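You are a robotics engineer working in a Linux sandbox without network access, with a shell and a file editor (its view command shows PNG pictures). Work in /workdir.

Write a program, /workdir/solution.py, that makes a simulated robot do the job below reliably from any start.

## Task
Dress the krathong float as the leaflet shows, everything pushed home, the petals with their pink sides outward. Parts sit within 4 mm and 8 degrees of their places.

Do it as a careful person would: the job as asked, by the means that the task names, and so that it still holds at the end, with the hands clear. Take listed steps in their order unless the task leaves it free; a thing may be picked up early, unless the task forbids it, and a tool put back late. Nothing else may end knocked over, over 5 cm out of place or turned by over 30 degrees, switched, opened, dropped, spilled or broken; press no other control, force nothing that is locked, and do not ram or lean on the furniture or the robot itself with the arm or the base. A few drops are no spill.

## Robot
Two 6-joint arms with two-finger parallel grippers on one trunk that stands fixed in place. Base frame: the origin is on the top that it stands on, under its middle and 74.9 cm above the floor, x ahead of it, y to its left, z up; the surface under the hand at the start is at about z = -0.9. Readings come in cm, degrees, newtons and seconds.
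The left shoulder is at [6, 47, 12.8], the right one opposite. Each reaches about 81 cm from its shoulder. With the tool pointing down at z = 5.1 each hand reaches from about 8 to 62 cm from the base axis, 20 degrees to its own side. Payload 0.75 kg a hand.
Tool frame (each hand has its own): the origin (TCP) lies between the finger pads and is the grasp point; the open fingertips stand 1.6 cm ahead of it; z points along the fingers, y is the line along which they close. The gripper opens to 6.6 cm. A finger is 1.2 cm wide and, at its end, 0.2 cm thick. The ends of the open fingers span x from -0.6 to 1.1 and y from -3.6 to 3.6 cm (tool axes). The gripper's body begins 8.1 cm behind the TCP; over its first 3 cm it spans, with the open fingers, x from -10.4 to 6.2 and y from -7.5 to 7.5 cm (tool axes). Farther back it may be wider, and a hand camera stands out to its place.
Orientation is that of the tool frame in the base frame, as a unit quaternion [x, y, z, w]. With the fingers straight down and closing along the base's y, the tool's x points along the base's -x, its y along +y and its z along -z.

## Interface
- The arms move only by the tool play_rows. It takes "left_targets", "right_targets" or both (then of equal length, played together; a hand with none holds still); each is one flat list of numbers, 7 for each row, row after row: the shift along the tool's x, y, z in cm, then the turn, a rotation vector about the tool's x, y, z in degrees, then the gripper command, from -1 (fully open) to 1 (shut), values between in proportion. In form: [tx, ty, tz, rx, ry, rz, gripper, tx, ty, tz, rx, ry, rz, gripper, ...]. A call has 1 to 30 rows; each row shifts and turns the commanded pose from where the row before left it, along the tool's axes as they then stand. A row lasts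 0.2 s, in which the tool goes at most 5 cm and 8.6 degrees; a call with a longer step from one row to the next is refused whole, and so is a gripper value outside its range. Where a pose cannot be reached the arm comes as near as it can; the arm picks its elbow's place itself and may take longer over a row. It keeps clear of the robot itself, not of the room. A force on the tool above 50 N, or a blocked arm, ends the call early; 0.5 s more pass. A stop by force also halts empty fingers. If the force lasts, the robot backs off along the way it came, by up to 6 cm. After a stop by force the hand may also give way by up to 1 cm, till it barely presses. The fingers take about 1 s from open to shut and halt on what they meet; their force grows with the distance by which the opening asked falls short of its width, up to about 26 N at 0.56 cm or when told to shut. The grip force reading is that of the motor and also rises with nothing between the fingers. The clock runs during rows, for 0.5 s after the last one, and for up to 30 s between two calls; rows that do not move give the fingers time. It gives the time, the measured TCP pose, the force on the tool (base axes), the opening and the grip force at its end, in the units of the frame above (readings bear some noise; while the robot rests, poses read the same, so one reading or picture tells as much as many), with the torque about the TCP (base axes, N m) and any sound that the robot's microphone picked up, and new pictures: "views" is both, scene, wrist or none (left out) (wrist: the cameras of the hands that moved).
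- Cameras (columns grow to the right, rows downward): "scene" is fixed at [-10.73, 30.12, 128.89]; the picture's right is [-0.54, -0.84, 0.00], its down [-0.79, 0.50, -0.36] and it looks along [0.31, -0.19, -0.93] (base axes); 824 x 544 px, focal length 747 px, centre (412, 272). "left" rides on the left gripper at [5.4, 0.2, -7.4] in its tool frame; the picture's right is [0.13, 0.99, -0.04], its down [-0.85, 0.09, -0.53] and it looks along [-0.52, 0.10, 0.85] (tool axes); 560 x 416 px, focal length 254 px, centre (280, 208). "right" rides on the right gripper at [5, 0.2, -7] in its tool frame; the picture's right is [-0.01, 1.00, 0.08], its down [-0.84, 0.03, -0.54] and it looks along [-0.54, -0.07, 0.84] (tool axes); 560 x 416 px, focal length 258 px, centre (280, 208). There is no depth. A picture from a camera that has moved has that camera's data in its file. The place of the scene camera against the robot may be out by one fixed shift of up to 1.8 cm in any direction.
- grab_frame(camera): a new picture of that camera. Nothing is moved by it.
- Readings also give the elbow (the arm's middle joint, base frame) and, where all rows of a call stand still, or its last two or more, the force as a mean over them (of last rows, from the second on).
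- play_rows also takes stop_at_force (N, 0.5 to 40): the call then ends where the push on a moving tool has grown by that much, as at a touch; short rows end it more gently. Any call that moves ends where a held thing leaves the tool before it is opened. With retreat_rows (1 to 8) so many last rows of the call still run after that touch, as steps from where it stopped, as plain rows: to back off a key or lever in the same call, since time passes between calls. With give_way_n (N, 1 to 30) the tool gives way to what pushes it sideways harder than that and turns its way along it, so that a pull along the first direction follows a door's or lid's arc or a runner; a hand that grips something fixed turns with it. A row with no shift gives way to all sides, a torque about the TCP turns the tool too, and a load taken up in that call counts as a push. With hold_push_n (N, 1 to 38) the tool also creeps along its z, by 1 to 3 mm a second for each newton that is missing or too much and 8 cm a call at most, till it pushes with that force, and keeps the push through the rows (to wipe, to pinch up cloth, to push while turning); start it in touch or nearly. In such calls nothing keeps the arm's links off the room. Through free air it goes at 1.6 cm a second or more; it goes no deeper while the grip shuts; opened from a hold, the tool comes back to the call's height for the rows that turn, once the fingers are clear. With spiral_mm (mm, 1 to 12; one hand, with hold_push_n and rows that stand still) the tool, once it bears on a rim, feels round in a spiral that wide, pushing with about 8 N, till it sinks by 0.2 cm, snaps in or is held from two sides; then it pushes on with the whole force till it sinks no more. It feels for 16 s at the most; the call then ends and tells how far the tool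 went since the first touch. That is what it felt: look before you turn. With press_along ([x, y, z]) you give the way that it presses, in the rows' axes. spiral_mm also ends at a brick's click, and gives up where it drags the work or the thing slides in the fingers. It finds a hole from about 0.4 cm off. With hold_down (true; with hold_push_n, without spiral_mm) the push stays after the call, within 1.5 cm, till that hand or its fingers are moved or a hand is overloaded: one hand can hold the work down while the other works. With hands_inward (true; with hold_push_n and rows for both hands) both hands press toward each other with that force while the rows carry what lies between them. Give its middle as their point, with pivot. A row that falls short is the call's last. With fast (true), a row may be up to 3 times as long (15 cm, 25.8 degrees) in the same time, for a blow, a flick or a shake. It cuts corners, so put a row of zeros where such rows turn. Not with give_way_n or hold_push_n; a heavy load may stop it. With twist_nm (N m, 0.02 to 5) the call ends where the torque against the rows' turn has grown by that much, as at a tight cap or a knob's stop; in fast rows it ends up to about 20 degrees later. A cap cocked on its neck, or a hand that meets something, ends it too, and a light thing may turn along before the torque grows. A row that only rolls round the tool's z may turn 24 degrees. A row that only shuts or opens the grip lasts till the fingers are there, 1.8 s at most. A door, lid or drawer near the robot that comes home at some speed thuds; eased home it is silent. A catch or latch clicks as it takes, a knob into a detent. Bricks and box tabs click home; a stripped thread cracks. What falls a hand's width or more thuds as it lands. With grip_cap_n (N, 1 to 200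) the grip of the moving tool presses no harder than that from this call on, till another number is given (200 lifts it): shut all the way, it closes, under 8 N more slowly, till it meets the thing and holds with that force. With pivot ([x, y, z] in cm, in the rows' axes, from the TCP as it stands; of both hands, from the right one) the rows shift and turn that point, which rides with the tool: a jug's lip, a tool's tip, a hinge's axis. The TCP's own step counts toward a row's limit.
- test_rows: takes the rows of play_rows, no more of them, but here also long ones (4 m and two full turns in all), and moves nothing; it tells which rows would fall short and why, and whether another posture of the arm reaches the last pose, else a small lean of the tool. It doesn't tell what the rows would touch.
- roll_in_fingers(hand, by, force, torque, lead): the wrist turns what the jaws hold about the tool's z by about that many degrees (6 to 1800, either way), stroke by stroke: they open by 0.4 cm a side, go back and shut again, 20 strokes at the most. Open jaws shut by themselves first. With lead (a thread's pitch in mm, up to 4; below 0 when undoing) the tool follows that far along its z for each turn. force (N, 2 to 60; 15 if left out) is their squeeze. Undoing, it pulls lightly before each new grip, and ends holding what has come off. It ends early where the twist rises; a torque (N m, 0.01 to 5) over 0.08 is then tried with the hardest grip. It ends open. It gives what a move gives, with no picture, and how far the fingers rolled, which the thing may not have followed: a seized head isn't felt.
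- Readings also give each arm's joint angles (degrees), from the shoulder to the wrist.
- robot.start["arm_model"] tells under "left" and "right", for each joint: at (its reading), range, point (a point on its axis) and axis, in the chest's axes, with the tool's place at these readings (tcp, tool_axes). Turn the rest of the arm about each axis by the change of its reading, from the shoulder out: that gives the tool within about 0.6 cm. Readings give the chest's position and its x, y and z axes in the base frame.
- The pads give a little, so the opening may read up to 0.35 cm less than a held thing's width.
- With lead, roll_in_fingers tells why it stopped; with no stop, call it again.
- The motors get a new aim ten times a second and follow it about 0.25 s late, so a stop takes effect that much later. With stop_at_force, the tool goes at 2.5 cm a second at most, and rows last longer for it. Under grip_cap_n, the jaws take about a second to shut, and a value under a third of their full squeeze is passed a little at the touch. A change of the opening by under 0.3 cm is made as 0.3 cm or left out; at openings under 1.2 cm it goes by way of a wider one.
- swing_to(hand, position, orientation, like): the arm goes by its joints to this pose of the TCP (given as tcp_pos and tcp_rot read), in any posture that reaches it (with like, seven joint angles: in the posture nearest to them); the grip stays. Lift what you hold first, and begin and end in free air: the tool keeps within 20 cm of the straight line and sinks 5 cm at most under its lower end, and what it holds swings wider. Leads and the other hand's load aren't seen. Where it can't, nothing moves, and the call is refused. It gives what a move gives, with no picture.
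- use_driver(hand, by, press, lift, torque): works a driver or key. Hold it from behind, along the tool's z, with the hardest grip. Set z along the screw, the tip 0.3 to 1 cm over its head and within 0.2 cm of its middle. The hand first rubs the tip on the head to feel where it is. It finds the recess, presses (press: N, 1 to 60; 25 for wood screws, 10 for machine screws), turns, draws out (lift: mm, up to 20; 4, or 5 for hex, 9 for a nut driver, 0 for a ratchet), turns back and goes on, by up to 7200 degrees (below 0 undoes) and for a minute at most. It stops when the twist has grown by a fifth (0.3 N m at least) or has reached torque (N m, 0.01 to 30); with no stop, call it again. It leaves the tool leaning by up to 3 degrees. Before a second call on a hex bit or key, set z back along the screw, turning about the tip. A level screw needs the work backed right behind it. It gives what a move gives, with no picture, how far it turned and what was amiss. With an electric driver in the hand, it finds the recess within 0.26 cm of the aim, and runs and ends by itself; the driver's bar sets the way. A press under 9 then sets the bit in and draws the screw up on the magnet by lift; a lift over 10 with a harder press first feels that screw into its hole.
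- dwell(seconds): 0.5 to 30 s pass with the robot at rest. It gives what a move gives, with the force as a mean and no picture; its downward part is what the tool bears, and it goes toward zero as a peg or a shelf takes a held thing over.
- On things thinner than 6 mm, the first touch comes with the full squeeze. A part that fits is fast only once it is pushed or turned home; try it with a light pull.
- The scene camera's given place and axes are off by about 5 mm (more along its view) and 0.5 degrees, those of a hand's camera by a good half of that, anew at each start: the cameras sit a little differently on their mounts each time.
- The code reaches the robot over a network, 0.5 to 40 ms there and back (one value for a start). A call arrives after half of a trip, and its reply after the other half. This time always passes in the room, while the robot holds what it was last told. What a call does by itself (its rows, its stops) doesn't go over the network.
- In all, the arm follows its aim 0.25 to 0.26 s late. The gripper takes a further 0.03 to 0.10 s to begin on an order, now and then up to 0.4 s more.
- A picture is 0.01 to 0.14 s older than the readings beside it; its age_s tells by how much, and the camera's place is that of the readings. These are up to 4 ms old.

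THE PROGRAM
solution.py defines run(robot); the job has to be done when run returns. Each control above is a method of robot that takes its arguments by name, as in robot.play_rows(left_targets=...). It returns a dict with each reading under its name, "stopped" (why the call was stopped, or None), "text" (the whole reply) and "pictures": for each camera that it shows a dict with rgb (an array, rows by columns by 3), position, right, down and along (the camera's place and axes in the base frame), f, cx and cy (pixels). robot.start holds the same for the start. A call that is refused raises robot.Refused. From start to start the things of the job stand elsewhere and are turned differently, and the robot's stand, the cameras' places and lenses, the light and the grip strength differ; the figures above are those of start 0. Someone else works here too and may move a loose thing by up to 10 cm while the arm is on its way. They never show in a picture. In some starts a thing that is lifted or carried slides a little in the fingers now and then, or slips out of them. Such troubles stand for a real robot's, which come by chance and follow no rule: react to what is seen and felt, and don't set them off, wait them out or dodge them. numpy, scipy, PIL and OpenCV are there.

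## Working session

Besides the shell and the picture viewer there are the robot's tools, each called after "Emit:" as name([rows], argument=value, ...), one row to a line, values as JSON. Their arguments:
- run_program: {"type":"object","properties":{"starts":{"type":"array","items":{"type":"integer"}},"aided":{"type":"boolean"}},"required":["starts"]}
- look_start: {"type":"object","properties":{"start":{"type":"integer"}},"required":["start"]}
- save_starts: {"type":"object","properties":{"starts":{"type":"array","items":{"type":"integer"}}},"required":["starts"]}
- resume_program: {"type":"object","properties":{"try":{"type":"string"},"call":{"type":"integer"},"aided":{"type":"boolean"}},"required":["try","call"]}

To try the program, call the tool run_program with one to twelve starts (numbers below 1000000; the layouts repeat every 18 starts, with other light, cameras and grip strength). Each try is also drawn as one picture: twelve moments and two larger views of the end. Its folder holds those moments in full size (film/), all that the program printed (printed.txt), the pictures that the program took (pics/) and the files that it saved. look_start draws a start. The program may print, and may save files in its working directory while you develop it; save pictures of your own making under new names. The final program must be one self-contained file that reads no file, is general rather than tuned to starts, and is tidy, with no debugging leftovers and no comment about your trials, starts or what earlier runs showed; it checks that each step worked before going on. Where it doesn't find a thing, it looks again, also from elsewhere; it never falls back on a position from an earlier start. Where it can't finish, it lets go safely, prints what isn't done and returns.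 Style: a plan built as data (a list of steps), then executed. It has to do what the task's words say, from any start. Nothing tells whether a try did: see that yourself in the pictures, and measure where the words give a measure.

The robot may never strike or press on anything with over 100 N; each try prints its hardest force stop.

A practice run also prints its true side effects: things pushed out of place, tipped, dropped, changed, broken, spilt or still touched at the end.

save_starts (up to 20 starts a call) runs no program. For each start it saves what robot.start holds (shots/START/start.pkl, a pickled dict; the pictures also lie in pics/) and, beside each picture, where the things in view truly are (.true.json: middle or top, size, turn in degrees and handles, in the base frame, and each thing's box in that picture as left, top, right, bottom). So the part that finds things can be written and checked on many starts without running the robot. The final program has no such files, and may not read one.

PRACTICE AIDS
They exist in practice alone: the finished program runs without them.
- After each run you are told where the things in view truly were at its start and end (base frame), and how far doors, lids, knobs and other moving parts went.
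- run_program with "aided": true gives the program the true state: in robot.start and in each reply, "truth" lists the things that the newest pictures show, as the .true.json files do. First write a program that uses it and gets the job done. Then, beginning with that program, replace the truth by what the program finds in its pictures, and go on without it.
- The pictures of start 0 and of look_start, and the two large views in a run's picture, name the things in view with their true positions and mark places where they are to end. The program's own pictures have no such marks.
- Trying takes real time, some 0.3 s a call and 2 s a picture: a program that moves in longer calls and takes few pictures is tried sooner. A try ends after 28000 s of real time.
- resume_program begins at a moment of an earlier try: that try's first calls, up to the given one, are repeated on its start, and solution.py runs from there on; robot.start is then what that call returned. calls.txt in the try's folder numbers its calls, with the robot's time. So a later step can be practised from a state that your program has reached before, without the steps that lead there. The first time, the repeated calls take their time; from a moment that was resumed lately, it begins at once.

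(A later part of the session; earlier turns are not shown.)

```bash
cd /workdir && cat src/20_arm.py src/25_outline.py
```

```text
# ---------------------------------------------------------------- cameras

def camera_pose(picture):
    axes = np.c_[picture["right"], picture["down"], picture["along"]]
    return pose(picture["position"], Rotation.from_matrix(axes).as_matrix())


class Shot:
    """A hand camera's picture with the readings that go with it."""

    def __init__(self, arm, picture):
        self.arm, self.q, self.rgb, self.maps = arm, arm.q, np.asarray(picture["rgb"]), {}
        self.centre = np.array([picture["cx"], picture["cy"]]) - 0.5
        self.rest = inv(arm.model.forward(self.q)) @ camera_pose(picture) @ inv(arm.mount)
        self.fingers = finger_solids(arm.tool, arm.width) + finger_solids(arm.partner.tool, arm.partner.width)
        self.place()

    def place(self):
        """Put the camera where the arm's calibration says that it truly was."""
        self.tool = self.arm.chain.forward(self.q) @ self.rest
        self.camera, self.f = self.tool @ self.arm.lens, self.arm.f

    @property
    def eye(self):
        return self.camera[:3, 3]

    def project(self, points):
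        local = apply(inv(self.camera), points)
        return local[..., :2] / np.maximum(local[..., 2:], 0.5) * self.f + self.centre

    def rays(self, pixels):
        flat = (np.asarray(pixels, float) - self.centre) / self.f
        return np.concatenate([flat, np.ones_like(flat[..., :1])], -1) @ self.camera[:3, :3].T

    def on_level(self, pixels, z):
        rays = self.rays(pixels)
        return self.eye + rays * ((z - self.eye[2]) / np.minimum(rays[..., 2:], -1e-3))

    def shows(self, pixels, margin=0):
        return np.all(np.abs(pixels - self.centre) < self.centre - margin, axis=-1)

    def sample(self, tint, pixels):
        """How near the colour at these pixels (rows by columns by 2) is to a tint; without one, the colour itself."""
        if tint not in self.maps:
            image = cv2.GaussianBlur(self.rgb.astype(np.float32), (0, 0), 0.6) + 10
            if tint:
                r, g, b = cv2.split(np.log(image))
                image = -np.hypot(1.6 * (r - g - TINTS[tint][0]), b - g - TINTS[tint][1])
            self.maps[tint] = image
        return cv2.remap(self.maps[tint], pixels.astype(np.float32), None, cv2.INTER_LINEAR,
                         borderMode=cv2.BORDER_REPLICATE)

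    def sees(self, points, blinds=()):
        """Which points lie in the picture and behind neither a finger nor one of the (solid, pose) pairs."""
        seen = self.shows(self.project(points), 4) & ((points - self.eye) @ self.camera[:3, 2] > 2)
        ways = unit(points - self.eye)
        for solid, T in [*self.fingers, *blinds]:
            near = seen & (np.linalg.norm(np.cross(ways, apply(T, solid.middle) - self.eye), axis=1) < solid.radius)
            if near.any():
                seen[near] = solid.hit(apply(inv(T), self.eye), apply(inv(T), points[near])) > 1
        return seen


# ---------------------------------------------------------------- arms

class Arm:
    """Moves one arm in true poses, making up for its joints' errors and friction."""

    OPEN = 6.6
    DRAG = 4.0  # the upward force in N that the joints' friction feigns while the tool comes down
    BURDEN = 14.5  # a pull in N that neither friction nor a part's weight explains

    def __init__(self, robot, hand):
        start = robot.start
        self.robot, self.hand, self.partner = robot, hand, None
        self.model = Chain(start["arm_model"][hand], np.array(start["chest position"]))
        self.side = np.sign(self.model.shoulder[1])
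        self.sag = np.array([0, 1, 0.4, 0, 0, 0]) * DEG  # joint minus aim, without friction
        self.grip = -1.0
        self.kind = self.hold = None  # what it holds, and that part's pose in the tool frame
        self.note(start)
        self.aim = self.q
        self.focal = start["pictures"][hand]["f"]
        self.field = start["pictures"][hand]["cy"] / self.focal  # the slope of the picture's upper edge
        self.mount = inv(self.model.forward(self.q)) @ camera_pose(start["pictures"][hand])
        self.assume(np.zeros(49))

    def assume(self, errors):
        """Take these as the errors of the joints, of the camera's seat and of its focal length."""
        self.errors = errors
        self.chain = self.model.bent(errors[:42].reshape(6, 7))
        self.lens = self.mount @ pose(errors[42:45], rot(errors[45:48]))
        self.f = self.focal * (1 + errors[48])

    def note(self, reply):
        """Take in a reply's readings; the tool's pose adds digits to the joint angles."""
        h = self.hand
        self.width, self.push = reply[h + "_grip_width"], reply[h + "_contact_force"][2] - self.DRAG
        self.force = np.array(reply[h + "_contact_force"])  #D
        q = np.array(reply[h + "_joint angles"])[JOINTS] * DEG
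        T, J = self.model.jacobian(q)
        turn = rotvec(Rotation.from_quat(reply[h + "_tcp_rot"]).as_matrix() @ T[:3, :3].T)
        self.q = q + damped_step(J, np.r_[reply[h + "_tcp_pos"] - T[:3, 3], turn], 12, 15)

    @property
    def tool(self):
        return self.chain.forward(self.q)

    def view(self, target, heading, lean, roll, distance):
        """The tool pose that has a target so far from the camera, and ahead of the fingertips in its picture."""
        R = tool_axes(heading, lean, roll)
        eye = target - R @ self.lens[:3, :3] @ unit(np.array([0, -0.25, 1])) * distance
        return pose(eye - R @ self.lens[:3, 3], R)

    def look(self):
        return Shot(self, self.play([], still=2, views="wrist")["pictures"][self.hand])

    def resume(self):
        """Give the motors a known aim where the arm stands, since rows only count from the last one."""
        self.aim = self.q - self.sag
        T = self.model.forward(self.aim)
        try:
            self.note(self.robot.swing_to(
                hand=self.hand, position=T[:3, 3].tolist(), like=(np.insert(self.aim, 2, 0) / DEG).tolist(),
                orientation=Rotation.from_matrix(T[:3, :3]).as_quat().tolist()))
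        except self.robot.Refused:
            self.aim = self.q

    def play(self, aims, still=0, views="none", **options):
        """Lead the motors' aim through these joint angles, one row each."""
        before = self.q
        aims = [self.aim, *aims]
        way = np.sign(aims[-1] - aims[max(len(aims) - 3, 0)])
        aims = aims[1:] + aims[-1:] * still
        for first in range(0, len(aims), 30):
            rows = []
            for q in aims[first:first + 30]:
                step = inv(self.model.forward(self.aim)) @ self.model.forward(q)
                rows += [*step[:3, 3], *(rotvec(step[:3, :3]) / DEG), self.grip]
                self.aim = q
            targets = {self.hand + "_targets": [float(v) for v in rows]}
            reply = self.robot.play_rows(views=views, **targets, **options)
            self.note(reply)
            if reply["stopped"] or "out of reach" in reply["text"]:
                self.resume()
                raise Trouble("the %s hand was stopped" % self.hand)
        if self.push < 2.5:
            lag, band = self.q - self.aim, self.band(self.q)
            sliding = (self.q - before) * way > 0.1 * DEG
            self.sag = np.where(sliding, lag + way * band, np.clip(self.sag, lag - band, lag + band))
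        return reply

    def load(self, q):
        """How far the arm is stretched out, 1 being usual."""
        wrist = self.chain.frames(q)[1][4]
        return (np.hypot(*(wrist - self.chain.shoulder)[:2]) + 10) / 52

    def band(self, q):
        """How far friction lets each joint trail its aim, either way."""
        return np.array([0.1, self.load(q), 0.2, 0.1, 0.08, 0.1]) * DEG

    def follow(self, path, pace=2.5, **options):
        """Go through joint angles, aiming past them by what weight and friction hold back."""
        aims, last = [self.aim], self.q
        side = np.clip((self.aim - self.q + self.sag) / self.band(self.q), -1, 1)
        for q in path:
            side = np.clip(side + (q - last) / (0.2 * DEG), -1, 1)
            self.sag[1] *= self.load(q) / self.load(last)
            goal, begin = q - self.sag + side * self.band(q), aims[-1]
            length, angle = gap(self.model.forward(begin), self.model.forward(goal))
            count = int(max(length / pace, angle / (6.5 * DEG), np.abs(goal - begin).max() / (7 * DEG))) + 1
            aims += [begin + (goal - begin) * (i + 1) / count for i in range(count)]
            last = q
        if path:
            self.play(aims[1:], **options)

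    def go(self, goal, pace=1.2, **options):
        """Move the tool along a straight line."""
        path = self.chain.line(self.q, goal)
        if path is None:
            raise Trouble("the %s hand can't go there" % self.hand)
        self.follow(path, pace, **options)

    def fingers(self, width, force=200):
        """Set the opening; at 0 the fingers shut with the given force."""
        grip = float(np.clip(1 - 2 * width / self.OPEN, -1, 1))
        if grip != self.grip:
            self.grip = grip
            self.play([], still=3, grip_cap_n=force)

    def feels(self, kind):
        """Whether the shut fingers stand as far apart as a part of this kind is thick."""
        return 0.4 * kind.thickness < self.width < 1.3 * kind.thickness + 0.2

    def offset(self, goal, point):
        """Where a tool point is against where it would be with the tool at the goal."""
        return apply(self.tool, point) - apply(goal, point)

    def creep(self, goal, point, rise, gain=0.8):
        """One small step up or down that steers a tool point toward the goal's plumb line."""
        T, J = self.chain.jacobian(self.q, point)
        turn = rotvec(goal[:3, :3] @ T[:3, :3].T)
        turn *= gain * max(0.0, 1 - 0.7 * DEG / (np.linalg.norm(turn) + 1e-9))
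        self.play([self.aim + damped_step(J, np.r_[-gain * self.offset(goal, point)[:2], rise, turn], 6, 1)])
        trace("creep", rise, self.offset(goal, point), self.force, self.width)  #D

    def lower(self, goal, point, height=0.0):
        """Come down in even steps till a tool point is so high above its goal, or something is in the way."""
        for _ in range(8 + int(2 * self.offset(goal, point)[2])):
            left = self.offset(goal, point)[2] - height
            if left < 0.15 or self.push > 4:
                return
            self.creep(goal, point, -left / np.ceil(left / 0.65))

    def line_up(self, goal, point):
        """Bring a tool point to just above its goal, coming down afresh where it lands beside the plumb line."""
        for within in (0.07, 0.08, 0.1, np.inf):
            self.lower(goal, point, 0.35)
            if np.hypot(*self.offset(goal, point)[:2]) < within:
                return
            self.go(raised(goal, 3.5))
            self.go(raised(goal, 2.0))

    def press(self, goal, point, depth, force):
        """Lower a tool point so deep under its goal, or till it meets that force; tells how deep it is then."""
        for _ in range(12):
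            if -self.offset(goal, point)[2] > depth or self.push > force:
                break
            self.creep(goal, point, -0.35)
        return -self.offset(goal, point)[2]

    def ease(self, point):
        """Take the push off, so that the arm won't spring when the fingers open."""
        for _ in range(6):
            if self.push > 0:
                self.creep(self.tool, point, 0.1 + self.push / 15)

    def draw(self, point, height):
        """Pull a tool point straight up."""
        start = self.tool
        for _ in range(16):
            if self.offset(start, point)[2] > height:
                return
            self.creep(start, point, 0.65)


def damped_step(J, miss, lever, damping):
    """The joint step that best makes up a miss of place and turn, turns counting with the lever."""
    weight = np.array([1, 1, 1, lever, lever, lever])
    A = J * weight[:, None]
    return np.linalg.solve(A.T @ A + damping ** 2 * np.eye(6), A.T @ (miss * weight))

# ---------------------------------------------------------------- outlines

class Outline:
    """The outline of a thing at a pose, as far as one picture would show it."""

    def __init__(self, shot, solids, T, floor=-np.inf, blinds=(), spacing=2.5):
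        eye = apply(inv(T), shot.eye)
        pieces = []
        for solid in solids:
            points, normals, widths = solid.outline(eye, spacing / shot.f)
            free = apply(T, points)[:, 2] > floor
            for other in solids:
                if other is not solid and other.tint == solid.tint:
                    free &= np.isinf(other.hit(eye, points + 0.04 * normals))
                elif other is not solid:
                    free &= other.hit(eye, points - 0.02 * normals) > 0.999
            pieces.append((points[free], normals[free], widths[free], np.full(free.sum(), solid.tint)))
        columns = [np.concatenate(column) for column in zip(*pieces)]
        seen = shot.sees(apply(T, columns[0]), blinds)
        self.shot, self.count = shot, int(seen.sum())
        self.points, normals, widths, self.tints = [column[seen] for column in columns]
        outward = (shot.project(apply(T, self.points + 0.01 * normals)) - shot.project(apply(T, self.points))) * 100
        zoom = np.linalg.norm(outward, axis=1)
        self.normals, self.halves = unit(outward), zoom * widths / 2
        self.weights = spacing * 12 / zoom * np.where(self.points[:, 2] < 2.1, 3, 1) * (1 + np.abs(normals[:, 2]))

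    def match(self, poses, reach=2.0):
        """For each pose and each point, from -1 to 1, how clearly the picture has the thing's edge there."""
        local = inv(self.shot.camera) @ poses
        points = (self.points @ local[:, :3, :3].transpose(0, 2, 1) + local[:, None, :3, 3]).astype(np.float32)
        pixels = points[..., :2] / np.maximum(points[..., 2:], 0.5) * self.shot.f + self.shot.centre
        inward, outward = np.minimum(reach, self.halves)[:, None] * self.normals, reach * self.normals
        contrast = np.empty(pixels.shape[:2], np.float32)
        for tint in set(self.tints):
            own = self.tints == tint
            at = pixels[:, own]
            contrast[:, own] = self.shot.sample(tint, at - inward[own]) - self.shot.sample(tint, at + outward[own])
        contrast /= np.abs(contrast) + 0.12
        span = reach - 1.2
        pixels += np.maximum(span + 0.4 - self.halves, 0)[:, None] * self.normals
        a, b = (self.shot.sample(None, pixels + side * self.normals) for side in (-span, span))
        edge = np.abs(np.sqrt(a) - np.sqrt(b)) @ np.ones(3, np.float32)
        return 0.15 * contrast + (0.5 + 0.35 * contrast) * edge / (edge + np.where(self.tints == "tan", 1.2, 3))


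def fit_pose(views, solids, T, spread, about=None, floor=-np.inf, blinds=(), runs=1):
    """The pose near T whose outline best fits the views, each a shot with the frame that T counts from.

    spread tells how far the pose may be off along and round the axes of the pose about.
    Also gives each view's outline match, point by point.
    """
    about = T if about is None else about
    rng = np.random.default_rng(0)

    def moved(x):
        steps = np.tile(np.eye(4), (len(x), 1, 1))
        steps[:, :3, 3] = x[:, :3] * spread[:3]
        steps[:, :3, :3] = Rotation.from_rotvec(x[:, 3:] * spread[3:]).as_matrix()
        return about @ steps @ (inv(about) @ T)

    def outlines(x, spacing):
        at = moved(x[None])[0]
        return [(Outline(shot, solids, frame @ at, floor, blinds, spacing), frame) for shot, frame in views]

    def climb(best):
        cloud = np.eye(6)
        for reach, spacing, counts in [(4.0, 6, (900, 300, 300)), (2.8, 4, (300, 200)), (2.0, 2.5, (200,) * 7)]:
            shown = [(outline, frame) for outline, frame in outlines(best, spacing) if outline.count]
            for count in counts:
                x = np.vstack([best, best + rng.standard_normal((count, 6)) @ np.linalg.cholesky(cloud).T])
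                poses = moved(x)
                cost = 0.5 * np.sum(x ** 2, axis=1)
                for outline, frame in shown:
                    cost -= outline.match(frame @ poses, reach) @ outline.weights
                elite = x[np.argsort(cost)[:24]]
                before, best = best, elite[:8].mean(0)
                cloud = np.cov(elite.T) * 1.2 + 0.3 * np.outer(best - before, best - before) + 1e-6 * np.eye(6)
            cloud *= 2
        return cost.min(), best

    best = min((climb(np.zeros(6)) for _ in range(runs)), key=lambda run: run[0])[1]
    found = moved(best[None])
    return found[0], [outline.match(frame @ found)[0] if outline.count else np.zeros(0)
                      for outline, frame in outlines(best, 2.5)]
```

```bash
cd /workdir && cat src/30_float.py src/40_room.py
```

```text
# ---------------------------------------------------------------- the float's holes

# How far each joint's zero, seat and tilt, then the camera's seat, tilt and focal length may be off.
ERROR_SPREAD = np.concatenate([[zero * DEG] + [0.08] * 3 + [0.15 * DEG] * 3 for zero in (2.5, 0.6, 0.4, 4, 3, 4)]
                              + [[0.25] * 3 + [0.3 * DEG] * 3 + [0.004]])


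def disc(size):
    return cv2.getStructuringElement(cv2.MORPH_ELLIPSE, (size, size))


def dark_spots(rgb):
    """Column, row and area of each dark spot on a pale green ground, be it lit or shaded."""
    rgb, spots = rgb.astype(np.float32), []
    r, g, b = cv2.split(cv2.GaussianBlur(rgb, (0, 0), 1))
    pale = (g > 35) & (0.55 * g < r) & (r < 1.15 * g) & (b < 1.08 * g)
    for size, level in [(37, 0.55), (37, 0.3), (11, 0.6), (7, 0.75)]:
        dark = rgb[:, :, 1] < level * cv2.morphologyEx(g, cv2.MORPH_CLOSE, np.ones((size, size)))
        _, labels, stats, middles = cv2.connectedComponentsWithStats(dark.astype(np.uint8))
        for i, (x, y, w, h, area) in enumerate(stats):
            window = np.s_[y - 5:y + h + 5, x - 5:x + w + 5]
            if not 2 <= area <= 1200 or pale[window].shape != (h + 10, w + 10) or pale[window].mean() < 0.4:
                continue
            ink = spot_ink(rgb[window], pale[window], (labels[window] == i).astype(np.uint8))
            if ink.sum() > 1 and all(np.hypot(*(middles[i] - spot[:2])) > 2 + spot[2] ** 0.5 for spot in spots):
                rows, columns = np.mgrid[window]
                spots.append([(ink * columns).sum() / ink.sum(), (ink * rows).sum() / ink.sum(), ink.sum()])
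    return np.array(spots).reshape(-1, 3)


def spot_ink(patch, pale, core):
    """How dark each pixel of a spot is against the ground next to it; nothing where that isn't of one colour."""
    inner = cv2.dilate(core, disc(5)) > 0
    around = (cv2.dilate(core, disc(9)) > 0) & ~inner
    (r, g, _), ink = patch[around].T, np.zeros(core.shape)
    if pale[around].mean() > 0.7 and g.std() < (0.35 if np.log((r + 10) / (g + 10)).std() < 0.07 else 0.13) * g.mean():
        weights = cdist(np.argwhere(inner), np.argwhere(around)) ** -4
        light = (patch[inner][:, 1] * weights.sum(1) / (weights @ g)) ** 2.2  # blur keeps the sum of this
        ink[inner] = np.clip((0.85 - light) / 0.8, 0, 1)
    return ink


def spots_on_level(shot, z):
    """The dark spots' pixels, their places on a level as complex numbers, and the holes they may be."""
    spots = dark_spots(shot.rgb)
    places = shot.on_level(spots[:, :2], z)
    depth = (places - shot.eye) @ shot.camera[:3, 2]
    areas = spots[:, 2] * np.abs(depth) ** 3 / (shot.f ** 2 * abs(shot.eye[2] - z))
    return spots[:, :2], places[:, 0] + 1j * places[:, 1], np.abs(np.log(areas[:, None] / HOLE_AREAS) + 0.1) < 0.7


def match_holes(shot, z, scale, slack):
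    """Find the float's pattern of holes anywhere in a picture: their pixels and numbers."""
    pixels, places, may_be = spots_on_level(shot, z)
    pattern = (HOLES[:, 0] + 1j * HOLES[:, 1]) * scale
    lone = np.sum(np.abs(places[:, None] - places) < 1.7, axis=1) < 3  # spots of print come in crowds
    hole, spot = np.nonzero(may_be.T & lone)
    a, b = np.triu_indices(len(spot), 1)
    seen, known = places[spot[a]] - places[spot[b]], pattern[hole[a]] - pattern[hole[b]]
    fits = (np.abs(known) > 2) & (np.abs(np.abs(seen) - np.abs(known)) < slack * (0.6 + 0.15 * np.abs(known)))
    if not fits.any():
        return pixels[:0], hole[:0]
    turns, firsts = seen[fits] / known[fits], np.unique(hole, return_index=True)[1]
    misses = (np.abs(turn * (pattern[hole] - pattern[hole[i]]) + places[spot[i]] - places[spot])
              for turn, i in zip(turns, a[fits]))
    miss = min(misses, key=lambda miss: np.sum(np.minimum.reduceat(miss, firsts).clip(max=slack) ** 2))
    order = [i for i in np.argsort(miss) if miss[i] < slack]
    keep = [order[i] for i in np.unique(hole[order], return_index=True)[1]]
    return pixels[spot[keep]], hole[keep]


def holes_nearby(shot, room):
    """The few holes that a slanting picture shows about where they are expected: their pixels and numbers."""
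    pixels, _, may_be = spots_on_level(shot, room.top[2, 3])
    offs = pixels[:, None] - shot.project(apply(room.top, HOLES * room.scale))
    alike = [np.linalg.norm(offs - off, axis=2) < 2 for off in offs[may_be] if np.linalg.norm(off) < 16]
    spots, holes = np.nonzero(max(alike, key=np.sum, default=may_be & False))
    return pixels[spots], holes


def fit_flat(model, seen):
    """The level pose that carries model points onto seen ones."""
    m, s = model[:, 0] + 1j * model[:, 1], seen[:, 0] + 1j * seen[:, 1]
    yaw = np.angle(np.sum((s - s.mean()) * np.conj(m - m.mean())))
    shift = s.mean() - np.exp(1j * yaw) * m.mean()
    return flat_pose(shift.real, shift.imag, seen[0, 2], yaw)


def calibrate(arms, sightings, top, scale):
    """Fit the arms' errors and the float's pose and size to all sightings of its holes.

    Also gives how many pixels each sighting is left off by.
    """
    def misses(x):
        for arm, errors in zip(arms, x[5:].reshape(2, -1) * ERROR_SPREAD):
            if not np.array_equal(errors, arm.errors):
                arm.assume(errors)
                for shot, _, _ in sightings:
                    if shot.arm is arm:
                        shot.place()
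        places = apply(flat_pose(*x[:4]), HOLES * x[4])
        return [(shot.project(places[holes]) - pixels).ravel() for shot, pixels, holes in sightings]

    def costs(x, noise):
        off = np.concatenate(misses(x)) / noise
        return np.r_[x[5:], (x[4] - 0.96) / 0.05, off / (1 + (off / 2) ** 2) ** 0.3]

    x = np.r_[top[:3, 3], yaw_of(top), scale, np.concatenate([arm.errors / ERROR_SPREAD for arm in arms])]
    first = np.median(np.abs(np.concatenate(misses(x))))
    for noise in ([10, 0.25] if first > 3 else [0.25]):
        x = least_squares(costs, x, args=(noise,), max_nfev=8, ftol=1e-3).x
    return flat_pose(*x[:4]), x[4], np.array([np.median(np.abs(off)) for off in misses(x)])


def register(shot, room):
    """The float's pose as one picture has it, and the empty holes that were found near where they are expected."""
    pattern = HOLES * room.scale
    pixels, places, may_be = spots_on_level(shot, room.top[2, 3])
    may_be[:, list(room.seated())] = False
    away = np.where(may_be, np.abs(places[:, None] - apply(room.top, pattern) @ [1, 1j, 0]), np.inf)
    spots, holes = np.nonzero((away < 1.0) & (away == away.min(0, initial=np.inf)))
    spread = np.array([0.25, 0.25, 0.06, 0.15 * DEG, 0.15 * DEG, 0.7 * DEG])

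    def top(x):
        return room.top @ pose(x[:3] * spread[:3], rot(x[3:] * spread[3:]))

    def misses(x):
        return shot.project(apply(top(x), pattern[holes])) - pixels[spots]

    while len(holes):
        x = least_squares(lambda x: np.r_[x, misses(x).ravel() / 0.25], np.zeros(6)).x
        off = np.linalg.norm(misses(x), axis=1)
        if off.max() < 1.2:
            trace("register", holes, x * spread * [10, 10, 10, 57, 57, 57], off.max())  #D
            return top(x), holes
        spots, holes = np.delete(spots, off.argmax()), np.delete(holes, off.argmax())
    return room.top, holes

# ---------------------------------------------------------------- what is where

def side_of(point):
    return "left" if point[1] > 0 else "right"


@dataclass(eq=False)
class Part:
    kind: Kind
    pose: np.ndarray
    hole: int = None  # the float's hole in which it sits

    @property
    def skin(self):
        return apply(self.pose, self.kind.skin)

    @property
    def side(self):
        return side_of(self.pose[:3, 3])


class Room:
    """The float, the parts and whatever else the hands have to keep clear of."""

    def __init__(self, top, scale):
        self.top, self.scale, self.depth = top, scale, DEPTH * scale
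        self.table = top[2, 3] - FLOAT_HEIGHT * scale
        self.rack_top = self.table + RACK_HEIGHT * scale
        self.kinds = {name: Kind(name, scale) for name in ORDER}
        self.float = turned("green", (-FLOAT_HEIGHT, FLOAT_RADIUS), (0, FLOAT_RADIUS), count=32).scaled(scale)
        self.fixtures = {"table": box((-200, 200), (-200, 200), (-50, self.table))}
        self.parts = []
        x, y = top[:2, 3]  # beside and beyond the float, the room counts as filled till it has been seen
        self.fixtures.update(left=box((0, 90), (y + 14, 90), (-5, 15)), right=box((0, 90), (-90, y - 14), (-5, 15)),
                             ahead=Solid([(x + way, y + side, z) for way, z in [(10, -1), (24, 28), (40, 28), (40, -1)]
                                          for side in (-15, 15)]))

    def correct(self, top, scale):
        """Take a better measure of the float, and shift what was measured along with it."""
        shift = pose(top[:3, 3] - self.top[:3, 3])
        for part in self.parts:
            part.pose = shift @ part.pose
        self.fixtures = {name: Solid(apply(shift, solid.corners)) for name, solid in self.fixtures.items()}
        self.top, self.scale = top, scale
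        self.table, self.rack_top = self.table + shift[2, 3], self.rack_top + shift[2, 3]

    def mouth(self, hole):
        """A part's pose with its tip on a hole and its x outward."""
        return self.top @ flat_pose(*HOLES[hole] * self.scale, bearing(HOLES[hole]))

    def seat(self, hole):
        return raised(self.mouth(hole), -self.depth)

    def seated(self):
        return {part.hole: part for part in self.parts if part.hole is not None}

    def lacks(self, kind):
        """How many parts of a kind the float still needs."""
        return len(set(kind.holes) - set(self.seated()))

    def move_float(self, top):
        for part in self.seated().values():
            part.pose = top @ inv(self.top) @ part.pose
        self.top = top

    def crowding(self, shift):
        """How closely the racks and the leaflet would stand round the float after a shift."""
        foot = self.top[None, :3, 3] * [1, 1, 0] + shift + UP * (self.table + 0.3)
        return sum(distances([(self.fixtures[name], np.eye(4))], foot)[0] ** -3 for name in ("left", "right", "ahead"))

    def move_rack(self, part, T):
        """Take a new pose of a part in a rack, and shift its neighbours along with it."""
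        shift = pose((T - part.pose)[:3, 3] * [1, 1, 0])
        for other in [other for other in self.parts if other.hole is None and other.side == part.side]:
            other.pose = shift @ other.pose
        part.pose = T

    def floor(self, part):
        """The height of what a part stands in."""
        return self.rack_top if part.hole is None else self.top[2, 3]

    def blinds(self, but=None):
        return [(solid, part.pose) for part in self.parts if part is not but for solid in part.kind.solids[:2]]

    def dressed(self):
        """The float with the main pieces of what sits on it, in its own frame."""
        return [self.float] + [Solid(apply(inv(self.top) @ part.pose, solid.corners), solid.tint)
                               for part in self.seated().values() for solid in part.kind.solids
                               if solid.tint == part.kind.solids[0].tint]

    def screens(self):
        """What may hide the bench."""
        return [(self.fixtures["ahead"], np.eye(4))] + [(solid, self.top) for solid in self.dressed()]

    def walls(self):
        return [(solid, np.eye(4)) for solid in [*SURROUND, *self.fixtures.values()]] + [(self.float, self.top)]


class Space:
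    """Tells how much room one arm has in a posture, and finds it ways."""

    def __init__(self, room, arm, loaded=True):
        self.arm, self.chain, self.walls, self.loaded = arm, arm.chain, room.walls(), loaded and arm.kind
        self.points = np.vstack([[0, 0, -100]] + [part.skin for part in room.parts])
        self.partner = self.body(arm.partner, arm.partner.q)

    @staticmethod
    def body(arm, q):
        """The tool's pose, points on the hand and points along the forearm."""
        T, joints, _ = arm.chain.frames(q)
        return T, hand_corners(T, arm.width), np.linspace(joints[2], joints[4], 6)

    def room_to_things(self, q):
        arm = self.arm
        T, _, forearm = self.body(arm, q)
        rooms = [room_to_points(T, arm.width, self.points).min(), room_to_walls(T, arm.width, self.walls),
                 distances(self.walls, forearm).min() - 4, cdist(forearm, self.points).min() - 4]
        if self.loaded:
            held = apply(T @ arm.hold, arm.kind.skin)
            rooms += [distances(self.walls, held).min(), cdist(held, self.points).min()]
        return min(rooms)

    def room_to_partner(self, q):
        return room_between(self.body(self.arm, q), self.partner)

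    def rooms(self, q):
        return np.array([self.room_to_things(q), self.room_to_partner(q)])

    def clear(self, path, need):
        return all(np.all(self.rooms(path[i]) > need) for i in sorted(range(len(path)), key=lambda i: i % 4))

    def sweep(self, a, b):
        """Postures from one to the other, all joints turning evenly."""
        count = int(np.abs((b - a) * [1, 1, 1, 0.6, 0.6, 0.35]).max() / (2 * DEG)) + 1
        return list(np.linspace(a, b, count + 1)[1:])

    def ways_up(self, q, need):
        """Straight ways from a posture into free air, shortest first."""
        T, here = self.chain.forward(q), self.rooms(q)
        ways = [[q]] if here.min() > need else []
        inward = unit((self.chain.shoulder - T[:3, 3]) * [1, 1, 0])
        for direction in (UP, UP + 0.7 * inward, -T[:3, 2], UP + (0, 3 * self.arm.side, 0)):
            path = [q]
            for way in range(3, 22, 3):
                more = self.chain.line(path[-1], pose(unit(direction) * way) @ T)
                if more is None or not self.clear(more, np.minimum(0.6 * here, here).clip(max=need) - 0.05):
                    break
                path = path + more
                if self.clear(path[-1:], need):
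                    ways.append(path)
            if len(ways) > 3:
                break
        return ways

    def way(self, goal):
        """The legs of a clear way from where the arm stands to a posture, or None."""
        def length(postures):
            return np.linalg.norm(np.diff(postures, axis=0) * [1, 1, 1, 0.5, 0.5, 0.2], axis=1).sum()

        rng = np.random.default_rng(0)
        for need in (2.0, 1.0):
            pairs = sorted(itertools.product(self.ways_up(self.arm.q, need), self.ways_up(goal, need)),
                           key=lambda pair: length(pair[0] + pair[1][::-1]))
            choices = [(out, [], back) for out, back in pairs]
            detours = [(out, [(out[-1] + back[-1]) / 2 + rng.normal([0, -15, 0, 0, 0, 0], 14) * DEG], back)
                       for out, back in itertools.islice(itertools.cycle(pairs), 150)]
            detours = [d for d in detours if self.chain.inverse(self.chain.forward(d[1][0]), d[1][0]) is not None]
            for out, via, back in choices + sorted(detours, key=lambda d: length(d[0] + d[1] + d[2][::-1])):
                stops = [out[-1], *via, back[-1]]
                across = [self.sweep(a, b) for a, b in zip(stops, stops[1:])]
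                if all(self.clear(leg, need) for leg in across):
                    return [out[1:], *across, back[-2::-1]]
        return None


def room_between(body, other):
    (_, hand, forearm), (_, other_hand, other_forearm) = body, other
    return min(cdist(hand, other_hand).min() - 3, cdist(hand, other_forearm).min() - 6,
               cdist(forearm, other_hand).min() - 6, cdist(forearm, other_forearm).min() - 10)


def strain(chain, q):
    """How awkward a posture is."""
    stretch = chain.stretch(chain.forward(q))
    return ((max(stretch - 50, 0) / 8) ** 2 + (max(overhang(q) - 6, 0) / 6) ** 2
            + 0.15 * q[3] ** 2 + 0.03 * q[5] ** 2 + max(0.6 - q[4], q[4] - 1.7, 0))


def tightness(room):
    """The drawback of having so little room; inf where it isn't enough."""
    return 0.25 / min(room, 2.5) if room > 0.1 else np.inf
```

```bash
cd /workdir && cat src/50_find.py src/55_plan.py
```

```text
# ---------------------------------------------------------------- finding things

SIGHT = 60.0  # how far off a hand's camera still makes out a part
GRAIN = 0.25  # how finely the bench is searched


def mean_match(matches, least=9):
    """The views' mean outline match; 0 where too little of the outline shows."""
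    shown = [match.mean() for match in matches if len(match) >= least]
    return float(np.mean(shown)) if shown else 0.0


def grid(z):
    """Places all over the bench on one level, GRAIN apart: rows along y, columns along x."""
    return np.stack(np.meshgrid(np.arange(2, 68, GRAIN), np.arange(-58, 58, GRAIN), z), -1)[:, :, 0]


def find_racks(shots, room):
    """The wooden racks as solids, by the side on which they stand."""
    places, blinds = grid(room.rack_top), room.screens()
    sums, counts = np.zeros((2, *places.shape[:2]))
    for shot in shots:
        seen = np.linalg.norm(places - shot.eye, axis=-1) < SIGHT
        seen[seen] = shot.sees(places[seen], blinds)
        if seen.sum() * GRAIN ** 2 > 1200:
            r, g, b = cv2.split(np.log(shot.sample(None, shot.project(places))))
            warmth = 2 * r - g - b
            sums += seen * (warmth > np.percentile(warmth[seen], 45) + 0.4)
            counts += seen
    wood = cv2.morphologyEx((sums > 0.4 * counts + 0.5).astype(np.uint8), cv2.MORPH_OPEN, disc(5))
    racks = {}
    for outline in sorted(cv2.findContours(wood, cv2.RETR_EXTERNAL, cv2.CHAIN_APPROX_SIMPLE)[0], key=cv2.contourArea):
        if cv2.contourArea(outline) * GRAIN ** 2 > 150:
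            corners = cv2.boxPoints(cv2.minAreaRect(outline)) * GRAIN + places[0, 0, :2]
            rack = Solid([(x, y, z) for x, y in corners for z in (room.table, room.rack_top)])
            racks[side_of(rack.middle)] = rack
            trace("rack", rack.middle, np.array(cv2.minAreaRect(outline)[1]) * GRAIN / room.scale, cv2.contourArea(outline) * GRAIN ** 2)  #D
    return racks


def colour_bumps(shot, piece):
    """For each pixel, from 0 to 1, how much a patch of this piece's colour and width stands out there."""
    width = np.ptp(piece.corners[:, 1])
    pixels = np.mgrid[:shot.rgb.shape[0], :shot.rgb.shape[1]][::-1].transpose(1, 2, 0)
    size = int(width * shot.f / 18 + 7) | 1
    nearness = cv2.GaussianBlur(shot.sample(piece.tint, pixels) + 10, (0, 0), 0.5 + 0.4 * min(width, 3))
    ground = np.maximum(cv2.morphologyEx(nearness, cv2.MORPH_OPEN, np.ones((size, size))), np.median(nearness) - 0.1)
    bumps = cv2.dilate(np.maximum(nearness - ground, 0), disc(3))
    return bumps / (bumps + 0.4)


def colour_votes(shots, kind, places, blinds):
    """How much the kind's colour stands out above each place of a grid, in the views that show it."""
    sums, counts = np.zeros((2, len(kind.core), *places.shape[:2]))
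    for shot in shots:
        bumps = colour_bumps(shot, kind.solids[0])
        near = np.linalg.norm(places - shot.eye, axis=-1) < SIGHT
        for i, height in enumerate(kind.core):
            points, seen = places + UP * height, near.copy()
            seen[near] = shot.sees(points[near], blinds)
            vote = cv2.remap(bumps, shot.project(points).astype(np.float32), None, cv2.INTER_LINEAR)
            sums[i] += seen * np.log(vote + 0.05)
            counts[i] += seen
    return np.mean(np.exp((sums - 0.3) / (counts + 0.2)) * (counts > 1), axis=0)


def standing_parts(shots, room, racks, kind, known):
    """As many parts of a kind as the float lacks, as far as they are seen to stand in a rack."""
    places, blinds = grid(room.rack_top - room.depth), room.screens()
    votes = cv2.GaussianBlur(colour_votes(shots, kind, places, blinds), (0, 0), 0.3 + 0.6 * np.ptp(kind.skin[:, 1]))
    spread = np.array([0.5, 0.5, 0.1, 0.005, 0.005, 1e-4 if kind.round else 0.25])
    wanted, found = room.lacks(kind), {}

    def free(points):
        feet = [(0, 0, -99)] + [part.pose[:3, 3] for part in [*known, *found]]
        on_rack = [distances([(rack, np.eye(4)) for rack in racks], points + aside) < 0 for aside in ring(1.5, 6)]
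        return np.all(on_rack, axis=0) & (cdist(points, feet).min(1) > 5.5)

    votes *= free(places.reshape(-1, 3)).reshape(votes.shape)
    for _ in range(4 * wanted + 6):
        vote, place = votes.max(), places[np.unravel_index(votes.argmax(), votes.shape)]
        if vote < 0.2 or sum(score > 0.66 for score in found.values()) >= wanted:
            break
        votes[np.linalg.norm(places - place, axis=-1) < 2.5] = 0
        views = [(shot, np.eye(4)) for shot in shots if np.linalg.norm(place - shot.eye) < SIGHT]
        fits = [fit_pose(views, kind.solids, flat_pose(*place, yaw * DEG), spread, floor=room.rack_top - 0.1,
                         blinds=blinds) for yaw in range(0, 1 if kind.round else 360, 45)]
        T, matches = max(fits, key=lambda fit: mean_match(fit[1]))
        trace("stand", kind.name, T[:3, 3], yaw_of(T) / DEG, vote, mean_match(matches), [len(m) for m in matches])  #D
        score = mean_match(matches) + 0.5 * min(vote, 0.5)
        if score > 0.55 and sum(len(match) > 12 for match in matches) > 1 and free(T[None, :3, 3])[0]:
            found[Part(kind, flat_pose(*T[:2, 3], place[2], yaw_of(T)))] = score
            votes[np.linalg.norm(places - T[:3, 3], axis=-1) < 5.5] = 0
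    return sorted(found, key=found.get, reverse=True)[:wanted]


def float_in_place(shot, room, blinds):
    """Whether a picture shows the outline of the float and its dressing where they are expected."""
    spread = np.array([0.15, 0.15, 0.05, 1e-6, 1e-6, 0.01])
    top, matches = fit_pose([(shot, np.eye(4))], room.dressed(), room.top, spread, blinds=blinds)
    return mean_match(matches) > 0.3 and gap(top, room.top)[0] < 0.8


def seated_parts(shots, room):
    """The parts that are seen to sit in the float; where too little of a hole's part shows, it stays as it was."""
    known, found = room.seated(), []
    for hole, name in enumerate(HOLE_KINDS):
        part = known.get(hole) or Part(room.kinds[name], room.seat(hole), hole)
        spread = np.array([0.12, 0.12, 0.12, 0.03, 0.03, 1e-4 if part.kind.round else 0.04])
        T, matches = fit_pose([(shot, np.eye(4)) for shot in shots], part.kind.solids, part.pose, spread,
                              floor=room.floor(part), blinds=room.blinds(but=part))
        match = mean_match(matches)
        trace("seated", name, hole, hole in known, (T - part.pose)[:3, 3], gap(T, part.pose)[1] / DEG, match)  #D
        if gap(T, part.pose)[1] < 7 * DEG and (match > 0.42 or (hole in known and not 0 < abs(match) < 0.28)):
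            found.append(part)
    return found


def locate_float(shots, room):
    """The float's pose after it may have been moved: its place by its outline, its turn by its empty holes."""
    steps = np.arange(-14, 14, 0.35)
    poses = np.array([pose((x, y, 0)) @ room.top for x in steps for y in steps])
    outlines = [Outline(shot, [room.float], room.top, spacing=6) for shot in shots]
    top = poses[np.argmax(sum(outline.match(poses, 4.0).sum(1) for outline in outlines if outline.count))]
    top, matches = fit_pose([(shot, np.eye(4)) for shot in shots], [room.float], top,
                            np.array([0.7, 0.7, 1e-4, 1e-6, 1e-6, 1e-6]), runs=2)
    if mean_match(matches) < 0.25:
        raise Trouble("the float is not to be seen")
    turns, empty = np.arange(-180, 180) * DEG, np.setdiff1d(range(len(HOLES)), list(room.seated()))
    pattern = HOLES[empty] @ [1, 1j, 0] * room.scale
    holes = top[:3, 3] @ [1, 1j, 0] + np.exp(1j * (yaw_of(top) + turns[:, None])) * pattern
    scores = -0.5 * np.abs(turns)
    for shot in shots:
        _, places, may_be = spots_on_level(shot, top[2, 3])
        scores += (np.exp(-np.abs(holes[:, None] - places[:, None]) ** 2 / 0.15) * may_be[:, empty]).sum((1, 2))
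    trace("locate", top[:3, 3], turns[scores.argmax()] / DEG, scores.max(), mean_match(matches))  #D
    return top @ flat_pose(0, 0, 0, turns[scores.argmax()])


def find_leaflet(shots, room):
    """The leaflet's board as a solid, from print that shows in several pictures; None where there is too little."""
    sift, matcher, points = cv2.SIFT_create(), cv2.BFMatcher(), []
    marks = [sift.detectAndCompute(cv2.cvtColor(shot.rgb, cv2.COLOR_RGB2GRAY), None) for shot in shots]
    for (a, (a_at, a_look)), (b, (b_at, b_look)) in itertools.combinations(zip(shots, marks), 2):
        if min(len(a_at), len(b_at)) < 2 or np.linalg.norm(a.eye - b.eye) < 5:
            continue
        for best, second in matcher.knnMatch(a_look, b_look, k=2):
            if best.distance < 0.75 * second.distance:
                u, v = unit(a.rays(a_at[best.queryIdx].pt)), unit(b.rays(b_at[best.trainIdx].pt))
                s, t = np.linalg.lstsq(np.c_[u, -v], b.eye - a.eye, rcond=None)[0]
                if 8 < s < 70 and u @ v < 0.99 and np.linalg.norm(a.eye + s * u - b.eye - t * v) < 0.3:
                    points.append(a.eye + s * u)
    points = np.array([p for p in points if p[2] > room.top[2, 3] + 1]).reshape(-1, 3)
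    if len(points) < 30:
        return None
    a, b, c = np.random.default_rng(0).choice(points, (3, 600))
    normals = unit(np.cross(b - a, c - a) + 1e-9)
    on_plane = np.abs(points @ normals.T - np.sum(a * normals, axis=1)) < 0.4
    points = points[on_plane[:, (on_plane.sum(0) * (np.abs(normals[:, 2]) < 0.75)).argmax()]]
    points = points[(cdist(points, points) < 4).sum(1) > 3]
    if len(points) < 30:
        return None
    middle = points.mean(0)
    front = np.linalg.svd(points - middle, full_matrices=False)[2][2]
    front *= np.sign(front[2])
    along = unit(np.cross(UP, front))
    rise = np.cross(front, along)
    reach = (points - middle) @ along
    board = [middle + along * y + rise * (z - middle[2]) / rise[2]
             for y in (min(reach.min() - 2.5, reach.max() - 39), max(reach.max() + 2.5, reach.min() + 39))
             for z in (room.table, max(room.table + 28, points[:, 2].max() + 3))]
    trace("leaflet", len(points), front, reach.min(), reach.max(), np.array(board).ravel())  #D
    return Solid(np.vstack([board, [(x, y, room.table) for x, y, _ in board] - front * [2, 2, 0]]))

# ---------------------------------------------------------------- planning

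HOVER, BACK = 2.5, 7.0  # how far over a hole a part waits, and how far behind a grip the hand looks at it


@dataclass
class Step:
    action: str  # a method of Job
    args: tuple = ()


@dataclass(eq=False)
class Grasp:
    """One way for a hand to hold a part where it stands, or is to stand."""
    arm: Arm
    part: Part
    tool: np.ndarray  # in the part's frame
    drawback: float
    rooms: dict  # the room that other parts leave the hand
    hiders: set  # the parts that hide its foot from the hand's camera

    def cost(self, present):
        room = min((room for part, room in self.rooms.items() if part in present), default=np.inf)
        return self.drawback + tightness(room) + 1.5 * bool(self.hiders & present)


class Knack:
    """Learns from hits and misses how far one hand's aim is off, in the plane of its pads and across it."""

    SHIFTS = np.array(list(itertools.product(np.linspace(-0.35, 0.35, 15), repeat=2)))
    USUAL = (1 + np.sum((SHIFTS / [0.24, 0.17]) ** 2, axis=1)) ** -3
    CATCH = 0.92 * np.exp(-(cdist(SHIFTS, SHIFTS) / 0.14) ** 2)  # the chance of a hit, by shift and error

    def __init__(self):
        self.odds = self.USUAL

    @property
    def best(self):
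        return np.argmax(self.CATCH @ self.odds)

    def correct(self, goal):
        along = unit(goal[:3, 0] * [1, 1, 0])
        return pose(self.SHIFTS[self.best] @ [along, np.cross(along, UP)]) @ goal

    def learn(self, hit):
        odds = self.odds * (self.CATCH[self.best] if hit else 1 - self.CATCH[self.best])
        self.odds = odds / odds.sum() + (0.6 if hit else 0.03) * self.USUAL / self.USUAL.sum()


class Planner:
    """Works out which hand takes which part to which hole, how, and in what order."""

    def __init__(self, room, arms, failures=()):
        self.room, self.arms, self.failures = room, arms, failures
        self.held = {Part(arm.kind, arm.tool @ arm.hold): arm for arm in arms if arm.kind}
        self.places = room.parts + [Part(room.kinds[name], room.seat(hole), hole)
                                    for hole, name in enumerate(HOLE_KINDS) if hole not in room.seated()]
        self.points = np.vstack([place.skin for place in self.places])
        self.firsts = np.cumsum([0] + [len(place.kind.skin) for place in self.places[:-1]])
        self.grasps = lru_cache(None)(self.grasps)

    def plan(self):
        steps, present = [], frozenset([*self.room.parts, *self.held])
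        for name in ORDER:
            present, moves = self.stage(self.room.kinds[name], present)
            for take, put in moves:
                steps += [] if take.part in self.held else [Step("pick", (take,))]
                steps += [Step("gauge", (put.arm,)), Step("insert", (put,)), Step("release", (put,))]
        return steps

    def stage(self, kind, present):
        """The easiest moves that fill a kind's holes; a part may rest in one hole on its way to the other hand."""
        seats = frozenset(place for place in self.places if place.kind is kind and place.hole is not None)
        queue, seen, count = [(0.0, 0, present, [])], set(), itertools.count(1)
        while queue:
            cost, _, present, moves = heapq.heappop(queue)
            if seats <= present:
                trace("stage", kind.name, cost, [(t.arm.hand[0], t.part.hole, p.part.hole, round(p.tool[2, 3], 1), round(np.arccos(-p.tool[2, 2]) / DEG)) for t, p in moves])  #D
                return present, moves
            if seats & present in seen:
                continue
            seen.add(seats & present)
            sources = [place for place in [*self.held, *self.places] if place in present and place.kind is kind]
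            for source in sources[:1] if sources and sources[0] in self.held else sources:
                rest = present - {source}
                takes = self.cheapest(source, rest)
                for seat in sorted(seats - present, key=lambda place: place.hole):
                    puts = self.cheapest(seat, rest)
                    pairs = [(takes[key][0] + put_cost, takes[key][1], put)
                             for key, (put_cost, put) in puts.items() if key in takes]
                    if pairs:
                        more, take, put = min(pairs, key=lambda pair: pair[0])
                        heapq.heappush(queue, (cost + more + 1, next(count), rest | {seat}, moves + [(take, put)]))
        raise Trouble("there is no way to set every %s" % kind.name)

    def cheapest(self, place, present):
        """For each hand and grip, the cost of the best grasp at a place, and that grasp."""
        best = {}
        for key, grasp in self.grasps(place):
            cost = grasp.cost(present)
            if cost < best.get(key, (np.inf,))[0]:
                best[key] = cost, grasp
        return best

    def grasps(self, place):
        if place in self.held:
            arm = self.held[place]
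            return [((arm, "as held"), Grasp(arm, place, inv(arm.hold), 0.0, {}, set()))]
        found = []
        for arm in self.arms:
            grips = dict(enumerate(place.kind.grips))
            if arm.kind is place.kind:
                grips["as held"] = inv(arm.hold), 0.0
            for key, (grip, drawback) in grips.items():
                facing = arm.chain.heading(place.pose[:3, 3]) - yaw_of(place.pose @ grip) + np.pi
                for spin in facing + np.arange(-100, 101, 20) * DEG if place.kind.round else [0.0]:
                    grasp = self.grasp(arm, place, flat_pose(0, 0, 0, spin) @ grip, drawback)
                    found += [((arm, key), grasp)] if grasp else []
        return found

    def grasp(self, arm, place, tool, drawback):
        """A grasp with the room that it has on the way in and out, or None where it can't be made."""
        kind, chain, T = place.kind, arm.chain, place.pose @ tool
        stops = [(backed(T, way), kind.opening) for way in (0, 1.5, 3, 5, BACK)]
        stops += [(raised(T, way), kind.thickness) for way in (2, 4.5, 7.5)]
        q = chain.inverse(T)
        if q is None or any(chain.inverse(stops[i][0]) is None for i in (4, 7)):
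            return None
        room = min(room_to_walls(*stop, self.room.walls()) for stop in stops)
        if room < 0.3:
            return None
        rooms = np.minimum.reduceat(np.min([room_to_points(*stop, self.points) for stop in stops], axis=0), self.firsts)
        foot = apply(place.pose, ring(0.3, 4) + UP * self.room.depth)
        camera = raised(T, self.room.depth + HOVER) @ arm.lens
        eye, (_, down, ahead) = camera[:3, 3], apply(inv(camera), foot.mean(0))
        out_of_view = abs(down) / ahead - arm.field + 0.09
        drawback += (1 + 5 * out_of_view) * (place.hole is not None and out_of_view > 0)
        drawback += sum(np.less(gap(T, failure), (1.0, 0.3)).all() for failure in self.failures)
        hiders = {other for other in self.places if other is not place and gap(other.pose, place.pose)[0] < 13
                  and any(solid.hit(apply(inv(other.pose), eye), apply(inv(other.pose), foot)).min() < 1
                          for solid in other.kind.solids[:2])}
        return Grasp(arm, place, tool, drawback + strain(chain, q) + tightness(room),
                     {other: room for other, room in zip(self.places, rooms) if other is not place and room < 2.5},
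                     hiders)
```

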